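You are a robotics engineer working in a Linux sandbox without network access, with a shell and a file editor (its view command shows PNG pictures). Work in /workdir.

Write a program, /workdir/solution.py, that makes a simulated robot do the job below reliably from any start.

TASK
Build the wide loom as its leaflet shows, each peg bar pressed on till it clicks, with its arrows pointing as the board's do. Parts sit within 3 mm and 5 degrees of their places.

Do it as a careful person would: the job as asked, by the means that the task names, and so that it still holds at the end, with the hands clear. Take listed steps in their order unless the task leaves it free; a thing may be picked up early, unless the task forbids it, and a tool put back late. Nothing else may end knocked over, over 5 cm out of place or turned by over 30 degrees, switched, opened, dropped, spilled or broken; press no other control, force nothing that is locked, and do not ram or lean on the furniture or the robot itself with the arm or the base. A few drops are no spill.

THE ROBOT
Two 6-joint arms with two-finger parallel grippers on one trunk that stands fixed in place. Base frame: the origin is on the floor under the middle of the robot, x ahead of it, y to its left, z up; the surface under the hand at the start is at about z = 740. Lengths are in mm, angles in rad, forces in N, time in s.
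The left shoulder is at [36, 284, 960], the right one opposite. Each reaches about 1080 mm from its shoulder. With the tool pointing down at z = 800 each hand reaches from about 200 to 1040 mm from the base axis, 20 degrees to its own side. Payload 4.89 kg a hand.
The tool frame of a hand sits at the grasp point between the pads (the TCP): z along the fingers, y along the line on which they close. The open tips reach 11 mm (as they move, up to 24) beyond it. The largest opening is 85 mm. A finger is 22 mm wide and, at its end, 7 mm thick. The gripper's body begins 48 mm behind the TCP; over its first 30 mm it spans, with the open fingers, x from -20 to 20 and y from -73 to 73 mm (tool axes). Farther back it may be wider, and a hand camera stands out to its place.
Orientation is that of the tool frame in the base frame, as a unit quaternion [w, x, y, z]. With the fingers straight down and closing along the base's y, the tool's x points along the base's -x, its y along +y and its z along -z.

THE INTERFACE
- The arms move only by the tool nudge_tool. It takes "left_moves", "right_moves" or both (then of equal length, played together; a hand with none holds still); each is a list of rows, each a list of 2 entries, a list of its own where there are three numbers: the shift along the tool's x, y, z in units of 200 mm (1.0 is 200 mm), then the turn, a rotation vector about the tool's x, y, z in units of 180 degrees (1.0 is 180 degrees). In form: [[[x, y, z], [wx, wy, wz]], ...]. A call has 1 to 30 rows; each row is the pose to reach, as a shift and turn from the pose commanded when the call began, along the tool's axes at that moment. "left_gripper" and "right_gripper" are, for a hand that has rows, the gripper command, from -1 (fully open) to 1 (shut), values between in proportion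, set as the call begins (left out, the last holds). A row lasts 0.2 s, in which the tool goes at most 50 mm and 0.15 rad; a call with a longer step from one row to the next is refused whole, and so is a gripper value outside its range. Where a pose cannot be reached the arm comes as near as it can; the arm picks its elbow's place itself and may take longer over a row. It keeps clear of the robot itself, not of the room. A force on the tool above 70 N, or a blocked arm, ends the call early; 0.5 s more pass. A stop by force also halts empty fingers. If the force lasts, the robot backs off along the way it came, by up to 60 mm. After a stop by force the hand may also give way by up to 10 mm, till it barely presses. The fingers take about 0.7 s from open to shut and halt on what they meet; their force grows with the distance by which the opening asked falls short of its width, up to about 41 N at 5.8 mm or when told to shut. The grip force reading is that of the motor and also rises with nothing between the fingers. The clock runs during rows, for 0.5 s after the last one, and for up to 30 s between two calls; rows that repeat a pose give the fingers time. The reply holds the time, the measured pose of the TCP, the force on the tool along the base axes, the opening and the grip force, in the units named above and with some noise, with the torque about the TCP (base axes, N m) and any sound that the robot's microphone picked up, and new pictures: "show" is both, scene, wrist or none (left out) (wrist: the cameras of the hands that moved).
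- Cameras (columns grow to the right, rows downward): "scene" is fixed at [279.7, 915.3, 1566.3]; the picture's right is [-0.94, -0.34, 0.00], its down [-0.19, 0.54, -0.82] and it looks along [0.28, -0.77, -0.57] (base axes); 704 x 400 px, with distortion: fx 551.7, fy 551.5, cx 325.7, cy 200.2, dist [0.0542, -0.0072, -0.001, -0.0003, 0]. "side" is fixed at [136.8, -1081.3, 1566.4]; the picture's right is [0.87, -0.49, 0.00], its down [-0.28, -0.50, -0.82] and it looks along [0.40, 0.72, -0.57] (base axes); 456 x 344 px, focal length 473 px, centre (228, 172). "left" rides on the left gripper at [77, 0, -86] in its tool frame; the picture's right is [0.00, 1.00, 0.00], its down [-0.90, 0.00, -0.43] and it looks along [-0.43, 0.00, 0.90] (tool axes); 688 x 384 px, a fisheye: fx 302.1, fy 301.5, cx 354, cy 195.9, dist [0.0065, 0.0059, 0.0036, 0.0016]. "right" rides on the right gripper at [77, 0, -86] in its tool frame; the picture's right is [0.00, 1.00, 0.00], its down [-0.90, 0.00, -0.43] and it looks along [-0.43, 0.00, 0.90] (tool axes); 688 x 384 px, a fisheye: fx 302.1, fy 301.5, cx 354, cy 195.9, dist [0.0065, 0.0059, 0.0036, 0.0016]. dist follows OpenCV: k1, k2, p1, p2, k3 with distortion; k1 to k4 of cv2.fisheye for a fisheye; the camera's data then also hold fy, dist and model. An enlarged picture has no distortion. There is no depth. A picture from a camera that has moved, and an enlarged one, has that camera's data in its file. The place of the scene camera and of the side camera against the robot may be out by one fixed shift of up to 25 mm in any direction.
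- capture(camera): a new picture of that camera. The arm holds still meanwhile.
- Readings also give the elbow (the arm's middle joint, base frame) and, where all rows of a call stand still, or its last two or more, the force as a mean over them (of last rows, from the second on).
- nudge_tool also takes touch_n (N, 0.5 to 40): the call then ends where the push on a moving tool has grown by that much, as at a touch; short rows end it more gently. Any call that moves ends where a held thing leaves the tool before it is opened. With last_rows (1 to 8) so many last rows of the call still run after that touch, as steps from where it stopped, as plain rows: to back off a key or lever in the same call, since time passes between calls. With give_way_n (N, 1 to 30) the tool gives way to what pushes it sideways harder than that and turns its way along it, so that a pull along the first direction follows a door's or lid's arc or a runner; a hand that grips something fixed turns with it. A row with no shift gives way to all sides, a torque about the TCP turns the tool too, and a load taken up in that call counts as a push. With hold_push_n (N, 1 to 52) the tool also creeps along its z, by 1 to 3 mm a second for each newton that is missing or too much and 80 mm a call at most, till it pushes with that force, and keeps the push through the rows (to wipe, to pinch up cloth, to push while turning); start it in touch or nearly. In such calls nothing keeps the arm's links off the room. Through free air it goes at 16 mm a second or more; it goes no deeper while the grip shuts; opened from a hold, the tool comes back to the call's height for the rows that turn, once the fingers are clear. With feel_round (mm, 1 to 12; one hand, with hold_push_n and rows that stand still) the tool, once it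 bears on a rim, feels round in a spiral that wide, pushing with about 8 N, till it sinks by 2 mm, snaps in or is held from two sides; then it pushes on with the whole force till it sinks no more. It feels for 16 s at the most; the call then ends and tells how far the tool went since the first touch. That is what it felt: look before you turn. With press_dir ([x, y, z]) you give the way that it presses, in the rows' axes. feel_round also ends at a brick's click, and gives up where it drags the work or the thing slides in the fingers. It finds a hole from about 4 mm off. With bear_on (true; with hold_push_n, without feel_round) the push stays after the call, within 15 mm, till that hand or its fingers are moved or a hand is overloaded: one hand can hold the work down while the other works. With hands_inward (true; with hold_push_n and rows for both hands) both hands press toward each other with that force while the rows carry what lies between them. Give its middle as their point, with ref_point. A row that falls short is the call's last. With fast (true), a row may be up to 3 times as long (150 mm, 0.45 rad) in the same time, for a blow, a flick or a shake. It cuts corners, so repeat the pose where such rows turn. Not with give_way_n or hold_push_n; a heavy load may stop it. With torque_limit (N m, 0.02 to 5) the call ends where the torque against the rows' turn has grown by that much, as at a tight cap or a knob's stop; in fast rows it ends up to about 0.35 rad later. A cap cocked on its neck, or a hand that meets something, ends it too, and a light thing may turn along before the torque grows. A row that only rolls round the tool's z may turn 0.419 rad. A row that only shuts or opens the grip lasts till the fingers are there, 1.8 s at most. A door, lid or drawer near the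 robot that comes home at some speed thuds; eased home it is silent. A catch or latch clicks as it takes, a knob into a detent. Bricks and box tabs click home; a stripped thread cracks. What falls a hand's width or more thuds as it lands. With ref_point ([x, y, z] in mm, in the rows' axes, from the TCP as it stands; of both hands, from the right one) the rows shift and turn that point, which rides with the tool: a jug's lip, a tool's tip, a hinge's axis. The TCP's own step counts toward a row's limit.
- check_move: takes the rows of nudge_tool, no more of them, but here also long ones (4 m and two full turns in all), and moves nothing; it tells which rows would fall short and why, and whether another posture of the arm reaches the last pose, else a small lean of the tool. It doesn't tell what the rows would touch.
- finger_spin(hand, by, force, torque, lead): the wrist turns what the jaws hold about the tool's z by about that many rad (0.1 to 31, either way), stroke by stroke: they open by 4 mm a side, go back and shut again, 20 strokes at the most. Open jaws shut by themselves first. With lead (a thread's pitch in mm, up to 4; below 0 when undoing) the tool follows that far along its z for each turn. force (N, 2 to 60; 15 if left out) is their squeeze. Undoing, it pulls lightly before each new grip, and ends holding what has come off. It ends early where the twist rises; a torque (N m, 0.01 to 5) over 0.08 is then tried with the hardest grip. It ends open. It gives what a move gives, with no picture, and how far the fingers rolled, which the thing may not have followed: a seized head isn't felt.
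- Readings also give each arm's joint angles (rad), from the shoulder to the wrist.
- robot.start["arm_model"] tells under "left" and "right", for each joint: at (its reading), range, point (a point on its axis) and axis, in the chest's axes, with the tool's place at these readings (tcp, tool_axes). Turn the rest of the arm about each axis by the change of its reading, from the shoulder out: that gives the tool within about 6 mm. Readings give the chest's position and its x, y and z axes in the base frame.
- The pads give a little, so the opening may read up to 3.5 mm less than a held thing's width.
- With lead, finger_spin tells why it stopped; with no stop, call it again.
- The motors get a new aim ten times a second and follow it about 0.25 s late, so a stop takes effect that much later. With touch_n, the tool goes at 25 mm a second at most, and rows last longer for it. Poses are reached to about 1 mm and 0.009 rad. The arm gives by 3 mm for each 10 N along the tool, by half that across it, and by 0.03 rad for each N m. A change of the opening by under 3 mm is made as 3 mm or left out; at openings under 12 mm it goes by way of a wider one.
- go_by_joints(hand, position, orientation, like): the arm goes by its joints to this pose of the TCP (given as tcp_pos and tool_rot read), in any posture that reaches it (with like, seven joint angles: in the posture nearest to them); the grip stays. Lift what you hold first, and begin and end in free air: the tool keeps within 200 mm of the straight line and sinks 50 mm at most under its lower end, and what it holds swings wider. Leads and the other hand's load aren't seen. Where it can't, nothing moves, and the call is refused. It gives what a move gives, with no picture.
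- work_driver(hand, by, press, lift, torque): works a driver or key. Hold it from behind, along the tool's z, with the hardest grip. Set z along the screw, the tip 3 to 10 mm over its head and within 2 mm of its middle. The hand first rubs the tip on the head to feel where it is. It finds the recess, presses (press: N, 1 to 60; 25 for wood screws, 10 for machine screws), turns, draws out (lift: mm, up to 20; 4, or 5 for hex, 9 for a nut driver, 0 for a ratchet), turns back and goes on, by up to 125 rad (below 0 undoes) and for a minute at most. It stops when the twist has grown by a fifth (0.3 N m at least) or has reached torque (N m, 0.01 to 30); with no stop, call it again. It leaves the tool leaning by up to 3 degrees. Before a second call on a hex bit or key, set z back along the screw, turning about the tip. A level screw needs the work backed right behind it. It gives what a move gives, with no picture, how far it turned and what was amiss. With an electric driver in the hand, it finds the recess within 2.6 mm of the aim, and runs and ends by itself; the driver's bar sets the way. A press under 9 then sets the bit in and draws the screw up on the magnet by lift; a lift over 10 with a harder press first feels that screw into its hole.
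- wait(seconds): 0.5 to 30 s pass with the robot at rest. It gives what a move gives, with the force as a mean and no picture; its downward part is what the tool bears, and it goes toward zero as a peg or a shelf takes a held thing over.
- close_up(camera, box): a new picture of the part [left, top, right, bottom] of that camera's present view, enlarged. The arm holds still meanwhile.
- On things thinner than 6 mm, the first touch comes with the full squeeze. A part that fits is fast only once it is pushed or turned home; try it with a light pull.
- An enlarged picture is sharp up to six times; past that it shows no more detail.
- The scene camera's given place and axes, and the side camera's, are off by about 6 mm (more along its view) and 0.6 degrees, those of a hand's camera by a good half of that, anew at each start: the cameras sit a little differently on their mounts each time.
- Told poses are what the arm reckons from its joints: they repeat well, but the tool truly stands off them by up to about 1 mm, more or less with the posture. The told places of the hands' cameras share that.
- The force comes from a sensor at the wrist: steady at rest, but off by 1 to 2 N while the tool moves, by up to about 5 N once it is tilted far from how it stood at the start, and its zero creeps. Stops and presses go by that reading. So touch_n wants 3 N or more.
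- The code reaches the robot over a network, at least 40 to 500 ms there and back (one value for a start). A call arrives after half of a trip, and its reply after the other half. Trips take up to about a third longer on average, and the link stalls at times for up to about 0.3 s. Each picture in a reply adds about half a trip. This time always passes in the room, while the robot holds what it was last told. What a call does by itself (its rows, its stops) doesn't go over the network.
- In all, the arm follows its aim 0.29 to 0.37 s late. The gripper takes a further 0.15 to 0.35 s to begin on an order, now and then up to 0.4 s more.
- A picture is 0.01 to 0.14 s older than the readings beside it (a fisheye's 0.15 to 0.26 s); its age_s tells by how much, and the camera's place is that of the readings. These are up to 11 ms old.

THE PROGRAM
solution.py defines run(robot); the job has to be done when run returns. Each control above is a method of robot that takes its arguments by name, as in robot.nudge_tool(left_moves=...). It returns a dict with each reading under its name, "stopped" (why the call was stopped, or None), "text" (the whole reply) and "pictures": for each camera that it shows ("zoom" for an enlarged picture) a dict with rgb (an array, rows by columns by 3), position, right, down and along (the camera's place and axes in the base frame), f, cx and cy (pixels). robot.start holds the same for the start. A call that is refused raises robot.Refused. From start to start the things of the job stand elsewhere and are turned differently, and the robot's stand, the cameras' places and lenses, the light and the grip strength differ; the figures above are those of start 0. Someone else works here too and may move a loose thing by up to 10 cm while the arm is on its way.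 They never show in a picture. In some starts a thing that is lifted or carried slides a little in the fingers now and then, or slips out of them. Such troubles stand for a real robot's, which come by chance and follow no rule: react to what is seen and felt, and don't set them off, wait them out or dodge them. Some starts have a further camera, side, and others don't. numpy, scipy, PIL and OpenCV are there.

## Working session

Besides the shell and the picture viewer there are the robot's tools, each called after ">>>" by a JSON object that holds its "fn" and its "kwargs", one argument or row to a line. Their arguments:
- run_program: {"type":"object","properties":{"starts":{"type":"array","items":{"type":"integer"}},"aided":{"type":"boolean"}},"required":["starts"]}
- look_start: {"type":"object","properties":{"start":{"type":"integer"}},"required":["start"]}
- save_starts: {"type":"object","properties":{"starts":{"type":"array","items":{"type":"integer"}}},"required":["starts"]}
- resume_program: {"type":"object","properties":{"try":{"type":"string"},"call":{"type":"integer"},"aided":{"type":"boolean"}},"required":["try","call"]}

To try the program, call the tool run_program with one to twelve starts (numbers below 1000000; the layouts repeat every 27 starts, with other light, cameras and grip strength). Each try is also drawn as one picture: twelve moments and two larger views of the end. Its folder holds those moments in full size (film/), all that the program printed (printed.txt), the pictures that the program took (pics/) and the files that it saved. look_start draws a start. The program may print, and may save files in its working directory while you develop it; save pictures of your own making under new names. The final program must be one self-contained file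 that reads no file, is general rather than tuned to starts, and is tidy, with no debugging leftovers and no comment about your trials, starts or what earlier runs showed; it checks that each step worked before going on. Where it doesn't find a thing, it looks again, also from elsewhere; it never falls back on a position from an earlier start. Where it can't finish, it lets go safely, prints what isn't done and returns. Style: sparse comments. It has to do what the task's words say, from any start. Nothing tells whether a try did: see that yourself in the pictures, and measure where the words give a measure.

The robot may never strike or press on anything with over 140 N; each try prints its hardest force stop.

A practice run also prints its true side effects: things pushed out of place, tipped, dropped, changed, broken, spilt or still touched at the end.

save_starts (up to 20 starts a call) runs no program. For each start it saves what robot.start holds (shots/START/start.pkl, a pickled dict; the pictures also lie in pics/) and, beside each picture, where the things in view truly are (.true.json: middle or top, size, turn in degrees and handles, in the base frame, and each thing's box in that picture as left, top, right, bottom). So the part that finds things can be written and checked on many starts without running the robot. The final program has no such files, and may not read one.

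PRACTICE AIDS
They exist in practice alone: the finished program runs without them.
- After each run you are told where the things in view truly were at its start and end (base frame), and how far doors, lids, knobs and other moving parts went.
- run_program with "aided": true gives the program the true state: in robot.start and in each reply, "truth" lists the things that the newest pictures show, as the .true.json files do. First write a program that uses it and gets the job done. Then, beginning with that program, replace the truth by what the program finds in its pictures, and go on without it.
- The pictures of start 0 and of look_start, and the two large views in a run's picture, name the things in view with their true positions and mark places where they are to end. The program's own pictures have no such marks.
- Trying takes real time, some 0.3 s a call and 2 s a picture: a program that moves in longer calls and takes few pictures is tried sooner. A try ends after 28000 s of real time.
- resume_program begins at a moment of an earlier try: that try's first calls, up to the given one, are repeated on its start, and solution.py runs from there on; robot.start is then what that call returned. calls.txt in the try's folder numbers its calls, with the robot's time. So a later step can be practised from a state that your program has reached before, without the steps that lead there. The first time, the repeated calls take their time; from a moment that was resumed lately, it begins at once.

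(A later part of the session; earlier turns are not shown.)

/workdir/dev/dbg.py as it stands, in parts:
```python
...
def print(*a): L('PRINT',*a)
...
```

>>> {"fn": "run_program", "kwargs": {
  "starts": [14,18,21,23,25,26,1,3,5,6],
  "aided": true
}}

```text
start 14: the program ran to its end; ended at 1434 s after 655 calls; force stops 0; side effects: none; picture: runs/024_start14/film.png
truly, at the start (base frame, mm): loom board middle [569.0, -21.0, 755.0], turned -89.0 degrees; stud rail middle [694.0, -132.0, 748.0], turned -2.0 degrees; stud rail middle [709.0, 64.0, 748.0], turned -4.0 degrees; stud rail middle [750.0, -111.0, 748.0], turned -8.0 degrees; stud rail middle [748.0, 84.0, 748.0], turned 0.0 degrees; pink peg bar middle [521.0, -316.0, 748.0], turned 63.0 degrees; pink peg bar middle [789.0, 281.0, 748.0], turned -119.0 degrees; teal peg bar middle [383.0, -166.0, 748.0], turned -162.0 degrees; teal peg bar middle [599.0, 238.0, 748.0], turned 48.0 degrees; yellow peg bar middle [752.0, -249.0, 748.0], turned 84.0 degrees; yellow peg bar middle [514.0, 337.0, 748.0], turned 85.0 degrees; teal peg bar middle [533.0, -194.0, 748.0], turned -19.0 degrees; teal peg bar middle [696.0, 216.0, 753.0], turned -115.0 degrees; pink peg bar middle [375.0, 93.0, 748.0], turned 59.0 degrees; pink peg bar middle [379.0, -46.0, 748.0], turned -62.0 degrees; small gear middle [616.0, -405.0, 768.0], turned -90.0 degrees
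truly, at the end (base frame, mm): loom board middle [569.0, -21.0, 755.0], turned -89.0 degrees; stud rail middle [572.0, -96.0, 768.0], turned 91.0 degrees; stud rail middle [571.0, 54.0, 768.0], turned 91.0 degrees; stud rail middle [572.0, -46.0, 768.0], turned -89.0 degrees; stud rail middle [571.0, 4.0, 768.0], turned 91.0 degrees; pink peg bar middle [521.0, -316.0, 748.0], turned 63.0 degrees; pink peg bar middle [789.0, 281.0, 748.0], turned -119.0 degrees; teal peg bar middle [383.0, -166.0, 748.0], turned -162.0 degrees; teal peg bar middle [599.0, 238.0, 748.0], turned 48.0 degrees; yellow peg bar middle [572.0, -66.0, 785.0], turned -90.0 degrees; yellow peg bar middle [571.0, 34.0, 785.0], turned -89.0 degrees; teal peg bar middle [533.0, -194.0, 748.0], turned -19.0 degrees; teal peg bar middle [696.0, 216.0, 753.0], turned -115.0 degrees; pink peg bar middle [375.0, 93.0, 748.0], turned 59.0 degrees; pink peg bar middle [379.0, -46.0, 748.0], turned -62.0 degrees; large gear middle [516.0, -455.0, 767.0], turned -90.0 degrees
fitted 6 ['test over', 'teal parts not fitted: 4', 'pink parts not fitted: 4']

start 18: the program ran to its end; ended at 1718 s after 641 calls; force stops 0; side effects: none; picture: runs/024_start18/film.png
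truly, at the start (base frame, mm): loom board middle [778.0, -50.0, 755.0], turned -90.0 degrees; stud rail middle [904.0, -14.0, 748.0], turned -169.0 degrees; stud rail middle [711.0, 236.0, 748.0], turned 168.0 degrees; stud rail middle [959.0, -135.0, 748.0], turned -3.0 degrees; stud rail middle [969.0, 88.0, 748.0], turned 0.0 degrees; pink peg bar middle [765.0, -228.0, 748.0], turned -12.0 degrees; pink peg bar middle [595.0, 260.0, 748.0], turned 106.0 degrees; teal peg bar middle [475.0, -239.0, 748.0], turned -53.0 degrees; teal peg bar middle [492.0, -14.0, 748.0], turned -141.0 degrees; yellow peg bar middle [935.0, -261.0, 748.0], turned 153.0 degrees; yellow peg bar middle [807.0, 218.0, 748.0], turned -88.0 degrees; teal peg bar middle [888.0, -355.0, 748.0], turned 51.0 degrees; teal peg bar middle [924.0, 244.0, 748.0], turned -83.0 degrees; pink peg bar middle [699.0, 100.0, 748.0], turned 179.0 degrees; pink peg bar middle [606.0, -215.0, 748.0], turned -34.0 degrees; small gear middle [816.0, -455.0, 768.0], turned -90.0 degrees
truly, at the end (base frame, mm): loom board middle [778.0, -50.0, 755.0], turned -90.0 degrees; stud rail middle [781.0, 24.0, 768.0], turned -90.0 degrees; stud rail middle [781.0, -25.0, 768.0], turned 90.0 degrees; stud rail middle [781.0, -125.0, 768.0], turned -90.0 degrees; stud rail middle [781.0, -75.0, 768.0], turned 90.0 degrees; pink peg bar middle [765.0, -228.0, 748.0], turned -12.0 degrees; pink peg bar middle [595.0, 260.0, 748.0], turned 106.0 degrees; teal peg bar middle [475.0, -239.0, 748.0], turned -53.0 degrees; teal peg bar middle [492.0, -14.0, 748.0], turned -141.0 degrees; yellow peg bar middle [781.0, -95.0, 785.0], turned -90.0 degrees; yellow peg bar middle [781.0, 5.0, 785.0], turned -90.0 degrees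; teal peg bar middle [888.0, -355.0, 748.0], turned 51.0 degrees; teal peg bar middle [924.0, 244.0, 748.0], turned -83.0 degrees; pink peg bar middle [699.0, 100.0, 748.0], turned 179.0 degrees; pink peg bar middle [606.0, -215.0, 748.0], turned -34.0 degrees; large gear middle [716.0, -505.0, 767.0], turned -90.0 degrees
fitted 6 ['test over', 'teal parts not fitted: 4', 'pink parts not fitted: 4']

start 21: the program ran to its end; ended at 1319 s after 487 calls; force stops 0; side effects: none; picture: runs/024_start21/film.png
truly, at the start (base frame, mm): loom board middle [678.0, -50.0, 755.0], turned -90.0 degrees; stud rail middle [508.0, 54.0, 748.0], turned -175.0 degrees; stud rail middle [804.0, 42.0, 748.0], turned -1.0 degrees; stud rail middle [858.0, -155.0, 748.0], turned -2.0 degrees; stud rail middle [854.0, 202.0, 748.0], turned 172.0 degrees; pink peg bar middle [697.0, -306.0, 753.0], turned -98.0 degrees; pink peg bar middle [622.0, 152.0, 748.0], turned -163.0 degrees; teal peg bar middle [433.0, -296.0, 748.0], turned 81.0 degrees; teal peg bar middle [542.0, -125.0, 748.0], turned -87.0 degrees; yellow peg bar middle [806.0, -97.0, 748.0], turned 81.0 degrees; yellow peg bar middle [731.0, 307.0, 748.0], turned 7.0 degrees; teal peg bar middle [846.0, -354.0, 748.0], turned 36.0 degrees; teal peg bar middle [744.0, 190.0, 753.0], turned -103.0 degrees; pink peg bar middle [505.0, 234.0, 748.0], turned 112.0 degrees; pink peg bar middle [577.0, -327.0, 748.0], turned 127.0 degrees; small gear middle [716.0, -455.0, 768.0], turned -90.0 degrees
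truly, at the end (base frame, mm): loom board middle [678.0, -50.0, 755.0], turned -90.0 degrees; stud rail middle [681.0, 25.0, 768.0], turned -90.0 degrees; stud rail middle [681.0, -75.0, 768.0], turned 90.0 degrees; stud rail middle [681.0, -125.0, 768.0], turned -90.0 degrees; stud rail middle [681.0, -25.0, 768.0], turned -90.0 degrees; pink peg bar middle [697.0, -306.0, 753.0], turned -98.0 degrees; pink peg bar middle [622.0, 152.0, 748.0], turned -163.0 degrees; teal peg bar middle [433.0, -296.0, 748.0], turned 81.0 degrees; teal peg bar middle [542.0, -128.0, 748.0], turned -86.0 degrees; yellow peg bar middle [681.0, -95.0, 785.0], turned -90.0 degrees; yellow peg bar middle [681.0, 5.0, 785.0], turned -90.0 degrees; teal peg bar middle [846.0, -354.0, 748.0], turned 36.0 degrees; teal peg bar middle [694.0, 222.0, 753.0], turned -106.0 degrees; pink peg bar middle [505.0, 234.0, 748.0], turned 112.0 degrees; pink peg bar middle [577.0, -327.0, 748.0], turned 127.0 degrees; large gear middle [616.0, -505.0, 767.0], turned -90.0 degrees
fitted 6 ['test over', 'teal parts not fitted: 4', 'pink parts not fitted: 4']

start 23: the program ran to its end; ended at 1174 s after 474 calls; force stops 0; side effects: none; picture: runs/024_start23/film.png
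truly, at the start (base frame, mm): loom board middle [518.0, -97.0, 755.0], turned -20.0 degrees; stud rail middle [765.0, -169.0, 748.0], turned -97.0 degrees; stud rail middle [863.0, 43.0, 748.0], turned -3.0 degrees; stud rail middle [891.0, -146.0, 748.0], turned -6.0 degrees; stud rail middle [901.0, 42.0, 748.0], turned 1.0 degrees; pink peg bar middle [571.0, -359.0, 748.0], turned 90.0 degrees; pink peg bar middle [758.0, 146.0, 748.0], turned 69.0 degrees; teal peg bar middle [716.0, -379.0, 748.0], turned 25.0 degrees; teal peg bar middle [916.0, 255.0, 748.0], turned 138.0 degrees; yellow peg bar middle [770.0, 36.0, 748.0], turned 154.0 degrees; yellow peg bar middle [751.0, -92.0, 748.0], turned -48.0 degrees; teal peg bar middle [847.0, -343.0, 748.0], turned 67.0 degrees; teal peg bar middle [789.0, 275.0, 748.0], turned -137.0 degrees; pink peg bar middle [587.0, 98.0, 748.0], turned -169.0 degrees; pink peg bar middle [774.0, -233.0, 748.0], turned -168.0 degrees; beeswax middle [797.0, 545.0, 749.0], turned -82.0 degrees
truly, at the end (base frame, mm): loom board middle [518.0, -97.0, 755.0], turned -20.0 degrees; stud rail middle [589.0, -120.0, 768.0], turned -20.0 degrees; stud rail middle [495.0, -86.0, 768.0], turned 160.0 degrees; stud rail middle [542.0, -103.0, 768.0], turned 160.0 degrees; stud rail middle [448.0, -70.0, 768.0], turned 160.0 degrees; pink peg bar middle [571.0, -359.0, 748.0], turned 90.0 degrees; pink peg bar middle [758.0, 146.0, 748.0], turned 69.0 degrees; teal peg bar middle [716.0, -379.0, 748.0], turned 25.0 degrees; teal peg bar middle [916.0, 255.0, 748.0], turned 138.0 degrees; yellow peg bar middle [467.0, -76.0, 785.0], turned -19.0 degrees; yellow peg bar middle [561.0, -110.0, 785.0], turned -20.0 degrees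; teal peg bar middle [847.0, -343.0, 748.0], turned 67.0 degrees; teal peg bar middle [789.0, 275.0, 748.0], turned -137.0 degrees; pink peg bar middle [592.0, 100.0, 748.0], turned -171.0 degrees; pink peg bar middle [774.0, -233.0, 748.0], turned -168.0 degrees; large gear middle [666.0, -505.0, 767.0], turned -90.0 degrees
fitted 6 ['test over', 'teal parts not fitted: 4', 'pink parts not fitted: 4']

start 25: the program ran to its end; ended at 2140 s after 841 calls; force stops 0; side effects: none; picture: runs/024_start25/film.png
truly, at the start (base frame, mm): loom board middle [679.0, 50.0, 755.0], turned -90.0 degrees; stud rail middle [794.0, -38.0, 748.0], turned 3.0 degrees; stud rail middle [798.0, 207.0, 748.0], turned 9.0 degrees; stud rail middle [857.0, 1.0, 748.0], turned -10.0 degrees; stud rail middle [862.0, 184.0, 748.0], turned 2.0 degrees; pink peg bar middle [392.0, -125.0, 748.0], turned -28.0 degrees; pink peg bar middle [674.0, 313.0, 748.0], turned -94.0 degrees; teal peg bar middle [453.0, 34.0, 748.0], turned -135.0 degrees; teal peg bar middle [485.0, 172.0, 748.0], turned 138.0 degrees; yellow peg bar middle [692.0, -166.0, 748.0], turned -10.0 degrees; yellow peg bar middle [513.0, 322.0, 748.0], turned 131.0 degrees; teal peg bar middle [796.0, -275.0, 748.0], turned 77.0 degrees; teal peg bar middle [776.0, 342.0, 748.0], turned -173.0 degrees; pink peg bar middle [534.0, 42.0, 748.0], turned -90.0 degrees; pink peg bar middle [547.0, -281.0, 748.0], turned -173.0 degrees; small gear middle [716.0, -355.0, 768.0], turned -90.0 degrees
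truly, at the end (base frame, mm): loom board middle [679.0, 50.0, 755.0], turned -90.0 degrees; stud rail middle [544.0, -160.0, 748.0], turned 121.0 degrees; stud rail middle [681.0, 125.0, 768.0], turned 90.0 degrees; stud rail middle [681.0, -25.0, 768.0], turned -90.0 degrees; stud rail middle [681.0, 75.0, 768.0], turned 90.0 degrees; pink peg bar middle [392.0, -125.0, 748.0], turned -28.0 degrees; pink peg bar middle [674.0, 313.0, 748.0], turned -94.0 degrees; teal peg bar middle [453.0, 34.0, 748.0], turned -135.0 degrees; teal peg bar middle [485.0, 172.0, 748.0], turned 138.0 degrees; yellow peg bar middle [692.0, -166.0, 748.0], turned -10.0 degrees; yellow peg bar middle [513.0, 322.0, 748.0], turned 131.0 degrees; teal peg bar middle [796.0, -275.0, 748.0], turned 77.0 degrees; teal peg bar middle [776.0, 342.0, 748.0], turned -173.0 degrees; pink peg bar middle [534.0, 42.0, 748.0], turned -90.0 degrees; pink peg bar middle [547.0, -281.0, 748.0], turned -173.0 degrees; large gear middle [616.0, -405.0, 767.0], turned -90.0 degrees
fitted 3 ['no further rail part can be found and got hold of', 'rail parts not fitted: 1', 'yellow parts not fitted: 2', 'teal parts not fitted: 4', 'pink parts not fitted: 4']

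start 26: the program ran to its end; ended at 974 s after 389 calls; force stops 0; side effects: none; picture: runs/024_start26/film.png
truly, at the start (base frame, mm): loom board middle [508.0, 120.0, 755.0], turned -18.0 degrees; stud rail middle [788.0, 67.0, 748.0], turned 165.0 degrees; stud rail middle [773.0, 358.0, 748.0], turned 7.0 degrees; stud rail middle [846.0, -96.0, 748.0], turned -176.0 degrees; stud rail middle [831.0, 252.0, 748.0], turned 3.0 degrees; pink peg bar middle [628.0, -216.0, 748.0], turned 122.0 degrees; pink peg bar middle [670.0, 324.0, 748.0], turned 137.0 degrees; teal peg bar middle [459.0, -196.0, 748.0], turned 3.0 degrees; teal peg bar middle [571.0, 380.0, 748.0], turned 88.0 degrees; yellow peg bar middle [797.0, -241.0, 748.0], turned -146.0 degrees; yellow peg bar middle [757.0, 210.0, 748.0], turned -138.0 degrees; teal peg bar middle [784.0, -117.0, 753.0], turned -71.0 degrees; teal peg bar middle [722.0, 101.0, 748.0], turned -102.0 degrees; pink peg bar middle [460.0, 337.0, 748.0], turned -96.0 degrees; pink peg bar middle [501.0, -71.0, 748.0], turned -6.0 degrees; large gear middle [616.0, -355.0, 767.0], turned -90.0 degrees
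truly, at the end (base frame, mm): loom board middle [508.0, 121.0, 755.0], turned -18.0 degrees; stud rail middle [580.0, 99.0, 768.0], turned 162.0 degrees; stud rail middle [438.0, 147.0, 768.0], turned -18.0 degrees; stud rail middle [486.0, 131.0, 768.0], turned 162.0 degrees; stud rail middle [533.0, 115.0, 768.0], turned -18.0 degrees; pink peg bar middle [628.0, -216.0, 748.0], turned 122.0 degrees; pink peg bar middle [670.0, 324.0, 748.0], turned 137.0 degrees; teal peg bar middle [459.0, -196.0, 748.0], turned 3.0 degrees; teal peg bar middle [571.0, 380.0, 748.0], turned 88.0 degrees; yellow peg bar middle [552.0, 109.0, 785.0], turned -19.0 degrees; yellow peg bar middle [457.0, 140.0, 785.0], turned -19.0 degrees; teal peg bar middle [784.0, -117.0, 753.0], turned -71.0 degrees; teal peg bar middle [722.0, 101.0, 748.0], turned -102.0 degrees; pink peg bar middle [460.0, 337.0, 748.0], turned -96.0 degrees; pink peg bar middle [501.0, -71.0, 748.0], turned -6.0 degrees; large gear middle [616.0, -355.0, 767.0], turned -90.0 degrees
fitted 6 ['test over', 'teal parts not fitted: 4', 'pink parts not fitted: 4']

start 1: the program ran to its end; ended at 878 s after 374 calls; force stops 0; side effects: none; picture: runs/024_start1/film.png
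truly, at the start (base frame, mm): loom board middle [543.0, 37.0, 755.0], turned 158.0 degrees; stud rail middle [868.0, -51.0, 748.0], turned 7.0 degrees; stud rail middle [860.0, 127.0, 748.0], turned 1.0 degrees; stud rail middle [735.0, 86.0, 748.0], turned 11.0 degrees; stud rail middle [906.0, 119.0, 748.0], turned -1.0 degrees; pink peg bar middle [497.0, -177.0, 748.0], turned -38.0 degrees; pink peg bar middle [758.0, 346.0, 748.0], turned -153.0 degrees; teal peg bar middle [745.0, -153.0, 748.0], turned 7.0 degrees; teal peg bar middle [552.0, 321.0, 748.0], turned 21.0 degrees; yellow peg bar middle [662.0, -280.0, 748.0], turned 106.0 degrees; yellow peg bar middle [918.0, 251.0, 748.0], turned 5.0 degrees; teal peg bar middle [759.0, -241.0, 748.0], turned 139.0 degrees; teal peg bar middle [755.0, 234.0, 753.0], turned -60.0 degrees; pink peg bar middle [492.0, 233.0, 748.0], turned -164.0 degrees; pink peg bar middle [793.0, 39.0, 748.0], turned -90.0 degrees; beeswax middle [797.0, 645.0, 749.0], turned -82.0 degrees
truly, at the end (base frame, mm): loom board middle [543.0, 37.0, 755.0], turned 158.0 degrees; stud rail middle [612.0, 7.0, 768.0], turned 158.0 degrees; stud rail middle [473.0, 62.0, 768.0], turned 158.0 degrees; stud rail middle [519.0, 43.0, 768.0], turned 158.0 degrees; stud rail middle [565.0, 25.0, 768.0], turned 159.0 degrees; pink peg bar middle [497.0, -177.0, 748.0], turned -38.0 degrees; pink peg bar middle [758.0, 346.0, 748.0], turned -153.0 degrees; teal peg bar middle [745.0, -153.0, 748.0], turned 7.0 degrees; teal peg bar middle [552.0, 321.0, 748.0], turned 21.0 degrees; yellow peg bar middle [600.0, 37.0, 768.0], turned -110.0 degrees; yellow peg bar middle [500.0, 51.0, 785.0], turned 158.0 degrees; teal peg bar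 middle [759.0, -241.0, 748.0], turned 139.0 degrees; teal peg bar middle [755.0, 234.0, 753.0], turned -60.0 degrees; pink peg bar middle [492.0, 233.0, 748.0], turned -164.0 degrees; pink peg bar middle [793.0, 39.0, 748.0], turned -90.0 degrees; large gear middle [666.0, -405.0, 767.0], turned -90.0 degrees
fitted 5 ['no further yellow part can be found and got hold of', 'yellow parts not fitted: 1', 'teal parts not fitted: 4', 'pink parts not fitted: 4']

start 3: the program ran to its end; ended at 1000 s after 397 calls; force stops 0; side effects: none; picture: runs/024_start3/film.png
truly, at the start (base frame, mm): loom board middle [653.0, -62.0, 755.0], turned -86.0 degrees; stud rail middle [805.0, -162.0, 748.0], turned 7.0 degrees; stud rail middle [785.0, 105.0, 748.0], turned -1.0 degrees; stud rail middle [853.0, -170.0, 748.0], turned -2.0 degrees; stud rail middle [843.0, 64.0, 748.0], turned 21.0 degrees; pink peg bar middle [449.0, -183.0, 748.0], turned 67.0 degrees; pink peg bar middle [432.0, 85.0, 748.0], turned -120.0 degrees; teal peg bar middle [600.0, -301.0, 753.0], turned -85.0 degrees; teal peg bar middle [585.0, 195.0, 748.0], turned -89.0 degrees; yellow peg bar middle [437.0, -317.0, 748.0], turned 147.0 degrees; yellow peg bar middle [778.0, 279.0, 748.0], turned 145.0 degrees; teal peg bar middle [845.0, -342.0, 748.0], turned -163.0 degrees; teal peg bar middle [685.0, 188.0, 748.0], turned -13.0 degrees; pink peg bar middle [681.0, 109.0, 748.0], turned 11.0 degrees; pink peg bar middle [680.0, -265.0, 748.0], turned 42.0 degrees; large gear middle [616.0, -505.0, 767.0], turned -90.0 degrees
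truly, at the end (base frame, mm): loom board middle [653.0, -62.0, 755.0], turned -86.0 degrees; stud rail middle [661.0, -136.0, 768.0], turned -86.0 degrees; stud rail middle [651.0, 13.0, 768.0], turned 94.0 degrees; stud rail middle [658.0, -87.0, 768.0], turned 94.0 degrees; stud rail middle [654.0, -37.0, 768.0], turned -86.0 degrees; pink peg bar middle [449.0, -183.0, 748.0], turned 67.0 degrees; pink peg bar middle [432.0, 85.0, 748.0], turned -120.0 degrees; teal peg bar middle [600.0, -301.0, 753.0], turned -85.0 degrees; teal peg bar middle [585.0, 195.0, 748.0], turned -89.0 degrees; yellow peg bar middle [659.0, -107.0, 785.0], turned -86.0 degrees; yellow peg bar middle [652.0, -7.0, 785.0], turned -86.0 degrees; teal peg bar middle [845.0, -342.0, 748.0], turned -163.0 degrees; teal peg bar middle [685.0, 188.0, 748.0], turned -13.0 degrees; pink peg bar middle [681.0, 109.0, 748.0], turned 11.0 degrees; pink peg bar middle [680.0, -265.0, 748.0], turned 42.0 degrees; large gear middle [616.0, -505.0, 767.0], turned -90.0 degrees
fitted 6 ['test over', 'teal parts not fitted: 4', 'pink parts not fitted: 4']

start 5: the program ran to its end; ended at 949 s after 450 calls; force stops 0; side effects: none; picture: runs/024_start5/film.png
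truly, at the start (base frame, mm): loom board middle [729.0, 1.0, 755.0], turned -91.0 degrees; stud rail middle [857.0, -135.0, 748.0], turned -7.0 degrees; stud rail middle [841.0, 229.0, 748.0], turned -163.0 degrees; stud rail middle [792.0, -326.0, 748.0], turned 100.0 degrees; stud rail middle [887.0, 57.0, 748.0], turned -157.0 degrees; pink peg bar middle [884.0, -255.0, 748.0], turned 170.0 degrees; pink peg bar middle [511.0, 3.0, 748.0], turned -70.0 degrees; teal peg bar middle [533.0, -111.0, 748.0], turned 37.0 degrees; teal peg bar middle [492.0, 188.0, 748.0], turned -43.0 degrees; yellow peg bar middle [775.0, -227.0, 753.0], turned 87.0 degrees; yellow peg bar middle [775.0, 244.0, 748.0], turned 89.0 degrees; teal peg bar middle [611.0, -130.0, 748.0], turned -91.0 degrees; teal peg bar middle [598.0, 139.0, 748.0], turned -81.0 degrees; pink peg bar middle [617.0, 333.0, 748.0], turned 156.0 degrees; pink peg bar middle [625.0, -244.0, 748.0], turned -164.0 degrees; large gear middle [666.0, -455.0, 767.0], turned -90.0 degrees
truly, at the end (base frame, mm): loom board middle [729.0, 1.0, 755.0], turned -91.0 degrees; stud rail middle [730.0, -75.0, 768.0], turned -91.0 degrees; stud rail middle [733.0, 75.0, 768.0], turned 89.0 degrees; stud rail middle [731.0, -24.0, 768.0], turned -91.0 degrees; stud rail middle [732.0, 25.0, 768.0], turned -91.0 degrees; pink peg bar middle [884.0, -255.0, 748.0], turned 170.0 degrees; pink peg bar middle [511.0, 3.0, 748.0], turned -70.0 degrees; teal peg bar middle [533.0, -111.0, 748.0], turned 37.0 degrees; teal peg bar middle [492.0, 188.0, 748.0], turned -43.0 degrees; yellow peg bar middle [730.0, -45.0, 785.0], turned -91.0 degrees; yellow peg bar middle [732.0, 55.0, 785.0], turned -91.0 degrees;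 teal peg bar middle [611.0, -130.0, 748.0], turned -91.0 degrees; teal peg bar middle [598.0, 139.0, 748.0], turned -81.0 degrees; pink peg bar middle [617.0, 333.0, 748.0], turned 156.0 degrees; pink peg bar middle [625.0, -244.0, 748.0], turned -164.0 degrees; large gear middle [666.0, -455.0, 767.0], turned -90.0 degrees
fitted 6 ['test over', 'teal parts not fitted: 4', 'pink parts not fitted: 4']

start 6: the program ran to its end; ended at 808 s after 369 calls; force stops 0; side effects: none; picture: runs/024_start6/film.png
truly, at the start (base frame, mm): loom board middle [729.0, 50.0, 755.0], turned -90.0 degrees; stud rail middle [855.0, -35.0, 748.0], turned -5.0 degrees; stud rail middle [848.0, 130.0, 748.0], turned 1.0 degrees; stud rail middle [898.0, -58.0, 748.0], turned -4.0 degrees; stud rail middle [895.0, 121.0, 748.0], turned 1.0 degrees; pink peg bar middle [762.0, -169.0, 753.0], turned -98.0 degrees; pink peg bar middle [905.0, 291.0, 748.0], turned 4.0 degrees; teal peg bar middle [548.0, -218.0, 748.0], turned -32.0 degrees; teal peg bar middle [676.0, 336.0, 748.0], turned 53.0 degrees; yellow peg bar middle [659.0, -140.0, 748.0], turned -139.0 degrees; yellow peg bar middle [750.0, 234.0, 748.0], turned -179.0 degrees; teal peg bar middle [844.0, -183.0, 753.0], turned -82.0 degrees; teal peg bar middle [580.0, 102.0, 748.0], turned 94.0 degrees; pink peg bar middle [555.0, 281.0, 748.0], turned 39.0 degrees; pink peg bar middle [814.0, -300.0, 748.0], turned 7.0 degrees; large gear middle [666.0, -405.0, 767.0], turned -90.0 degrees
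truly, at the end (base frame, mm): loom board middle [728.0, 50.0, 755.0], turned -90.0 degrees; stud rail middle [731.0, -25.0, 768.0], turned -90.0 degrees; stud rail middle [731.0, 125.0, 768.0], turned 90.0 degrees; stud rail middle [731.0, 25.0, 768.0], turned -90.0 degrees; stud rail middle [731.0, 75.0, 768.0], turned 90.0 degrees; pink peg bar middle [762.0, -169.0, 753.0], turned -98.0 degrees; pink peg bar middle [905.0, 291.0, 748.0], turned 4.0 degrees; teal peg bar middle [548.0, -218.0, 748.0], turned -32.0 degrees; teal peg bar middle [676.0, 336.0, 748.0], turned 53.0 degrees; yellow peg bar middle [731.0, 5.0, 785.0], turned -90.0 degrees; yellow peg bar middle [731.0, 105.0, 785.0], turned -90.0 degrees; teal peg bar middle [844.0, -183.0, 753.0], turned -82.0 degrees; teal peg bar middle [580.0, 102.0, 748.0], turned 94.0 degrees; pink peg bar middle [555.0, 281.0, 748.0], turned 39.0 degrees; pink peg bar middle [814.0, -300.0, 748.0], turned 7.0 degrees; large gear middle [666.0, -405.0, 767.0], turned -90.0 degrees
fitted 6 ['test over', 'teal parts not fitted: 4', 'pink parts not fitted: 4']
```

```bash
cd /workdir; python3 - <<'E'
import glob,re
for f in sorted(glob.glob('runs/024*/log.txt')):
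    L=open(f).read().split('\n'); t=[float(l.split()[0]) for l in L if 'DROP' in l or ' END' in l]
    print(f[5:17],[round(b-a) for a,b in zip(t,t[1:])])
E
show(){ awk -v a=$2 -v b=$3 '$1>=a && $1<=b' runs/024_start$1/log.txt | grep -E "DROP|LOCATE|PICK|PUT|!!|FORGET|Fitted|gap" | grep -v "LOCATE.*None" | cut -c1-125 | head -${4:-30}; }; echo; show 25 $(grep DROP runs/024_start25/log.txt | tail -1 | awk '{print $1}') 9999 45; echo; show 1 $(grep DROP runs/024_start1/log.txt | tail -1 | awk '{print $1}') 9999
```

```text
024_start1/l [95, 126, 145, 120, 132, 168]
024_start14/ [118, 89, 628, 165, 216, 119]
024_start18/ [221, 220, 494, 189, 294, 188]
024_start21/ [94, 201, 262, 248, 266, 138]
024_start23/ [96, 240, 217, 188, 148, 91]
024_start25/ [110, 82, 1859]
024_start26/ [94, 123, 237, 133, 191, 90]
024_start3/l [99, 96, 315, 143, 157, 84]
024_start5/l [77, 104, 258, 148, 205, 65]
024_start6/l [80, 210, 115, 184, 128]

 281.2 #139 DROP 2 rail [81. 44. 81.]
 285.1 #141 !! step Trouble the part left the fingers
 362.0 #171 LOCATE rail rail@710,-14 y36 r-141 m0.94 z28 pitch -0 2.4s
 381.2 #178 LOCATE rail rail@710,-13 y35 r-142 m0.98 z28 pitch -0 2.6s
 381.2 #178 PICK right rail@710,-13 y35 r-142 m4.00 use 2 cost 154 [711 -15 786 lean 0]
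 400.1 #186    gap 19.5/19.8
 400.1 #186 PUT rail@545,-160 y30 r-114 m0.00 [550 -168 778 lean 28]
 418.7 #194 PICK right rail@857,0 y-100 r0 m1.98 use 0 cost 35 [848 -49 766 lean 0]
 432.7 #202    gap 16.0/16.2
 449.7 #212 PRINT Fitted part 3 of 14 (rail)
 454.4 #215 FORGET rail@545,-160 y30 r-90 m0.00
 513.5 #240 LOCATE rail rail@545,-161 y30 r-141 m0.89 z8 pitch -0 1.5s
 552.9 #254 LOCATE rail rail@545,-160 y30 r-141 m0.83 z9 pitch -0 2.0s
 592.2 #268 LOCATE rail rail@545,-160 y-150 r140 m0.98 z7 pitch 0 1.8s
 631.1 #282 LOCATE rail rail@545,-160 y31 r-146 m0.94 z7 pitch -0 2.0s
 650.9 #289 LOCATE rail rail@545,-160 y30 r-143 m0.93 z7 pitch 0 1.6s
 650.9 #289 PICK right rail@545,-160 y30 r-143 m4.00 use 2 cost 132 [546 -162 766 lean 0]
 668.6 #297    gap 19.5/19.9
 668.6 #297 PUT rail@545,-160 y30 r-115 m0.00 [550 -168 777 lean 28]
 686.1 #305 FORGET rail@545,-160 y30 r-90 m0.00
 757.5 #333 LOCATE rail rail@547,-164 y-149 r-40 m0.86 z12 pitch 0 1.0s
 795.7 #347 LOCATE rail rail@546,-164 y-149 r-40 m0.83 z12 pitch 0 1.4s
 854.5 #368 LOCATE rail rail@546,-163 y31 r142 m0.91 z7 pitch -0 1.7s
1035.2 #439 PICK right rail@545,-162 y-149 r0 m1.41 use 0 cost 22 [545 -162 766 lean 0]
1048.7 #447 !! pick Trouble the fingers did not get hold of a part
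1051.8 #450 FORGET rail@545,-161 y-149 r0 m0.00
1122.5 #478 LOCATE rail rail@546,-164 y31 r40 m0.85 z12 pitch -0 0.9s
1159.2 #492 LOCATE rail rail@546,-164 y-149 r-40 m0.83 z12 pitch 0 1.6s
1179.0 #499 LOCATE rail rail@545,-161 y31 r-17 m0.77 z12 pitch -0 0.9s
1179.0 #499 PICK right rail@545,-161 y31 r-17 m4.00 use 0 cost 131 [567 -149 768 lean 0]
1189.0 #503 FORGET rail@545,-161 y31 r-17 m4.00
1189.0 #503 !! pick Trouble a part does not lie as it was seen
1204.4 #510 LOCATE rail rail@545,-162 y31 r-16 m0.78 z12 pitch -0 2.3s
1204.4 #510 PICK right rail@545,-162 y31 r-16 m4.00 use 0 cost 131 [524 -175 768 lean 0]
1215.0 #514 FORGET rail@545,-162 y31 r-16 m4.00
1215.0 #514 !! pick Trouble a part does not lie as it was seen
1275.9 #540 LOCATE rail rail@545,-161 y31 r-141 m0.89 z8 pitch -0 1.0s
1313.9 #554 LOCATE rail rail@546,-164 y-149 r-41 m0.82 z12 pitch 0 0.9s
1352.8 #568 LOCATE rail rail@545,-161 y-149 r141 m0.99 z7 pitch 0 2.0s
1392.6 #582 LOCATE rail rail@544,-161 y31 r-146 m0.93 z7 pitch -0 2.2s
1510.6 #628 LOCATE rail rail@547,-161 y31 r-140 m0.84 z6 pitch -1 2.7s
1810.5 #731 LOCATE rail rail@546,-162 y-149 r140 m0.93 z6 pitch 0 3.2s
1854.6 #745 LOCATE rail rail@546,-163 y31 r-140 m0.92 z6 pitch -0 2.6s
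2131.8 #840 !! step Stuck no further rail part can be found and got hold of

 709.6 #321 DROP 5 yellow [-92.  75.  84.]
 712.6 #323 !! step Trouble the part left the fingers
 729.4 #330 PICK left yellow@570,-118 y120 r90 m1.34 use 1 cost 83 [589 -119 761 lean 30]
 754.8 #340    gap 67.2/67.3
 754.8 #340 PUT yellow@640,190 y-30 r0 m0.00 [638 207 768 lean 60]
 759.7 #341 !! put_down Trouble the part left the fingers
 778.9 #349 LOCATE yellow yellow@600,38 y70 r90 m0.82 z28 pitch -1 5.6s
 789.6 #351 FORGET yellow@600,38 y70 r90 m4.00
 806.9 #357 LOCATE yellow yellow@600,37 y70 r91 m0.82 z28 pitch -1 4.9s
 817.8 #359 FORGET yellow@600,37 y70 r91 m4.00
 835.6 #365 LOCATE yellow yellow@600,38 y70 r91 m0.83 z28 pitch -1 4.7s
 846.7 #367 FORGET yellow@600,38 y70 r91 m4.00
 864.5 #373 LOCATE yellow yellow@600,37 y70 r91 m0.82 z29 pitch -0 6.1s
 864.5 #373 !! step Stuck no further yellow part can be found and got hold of
```

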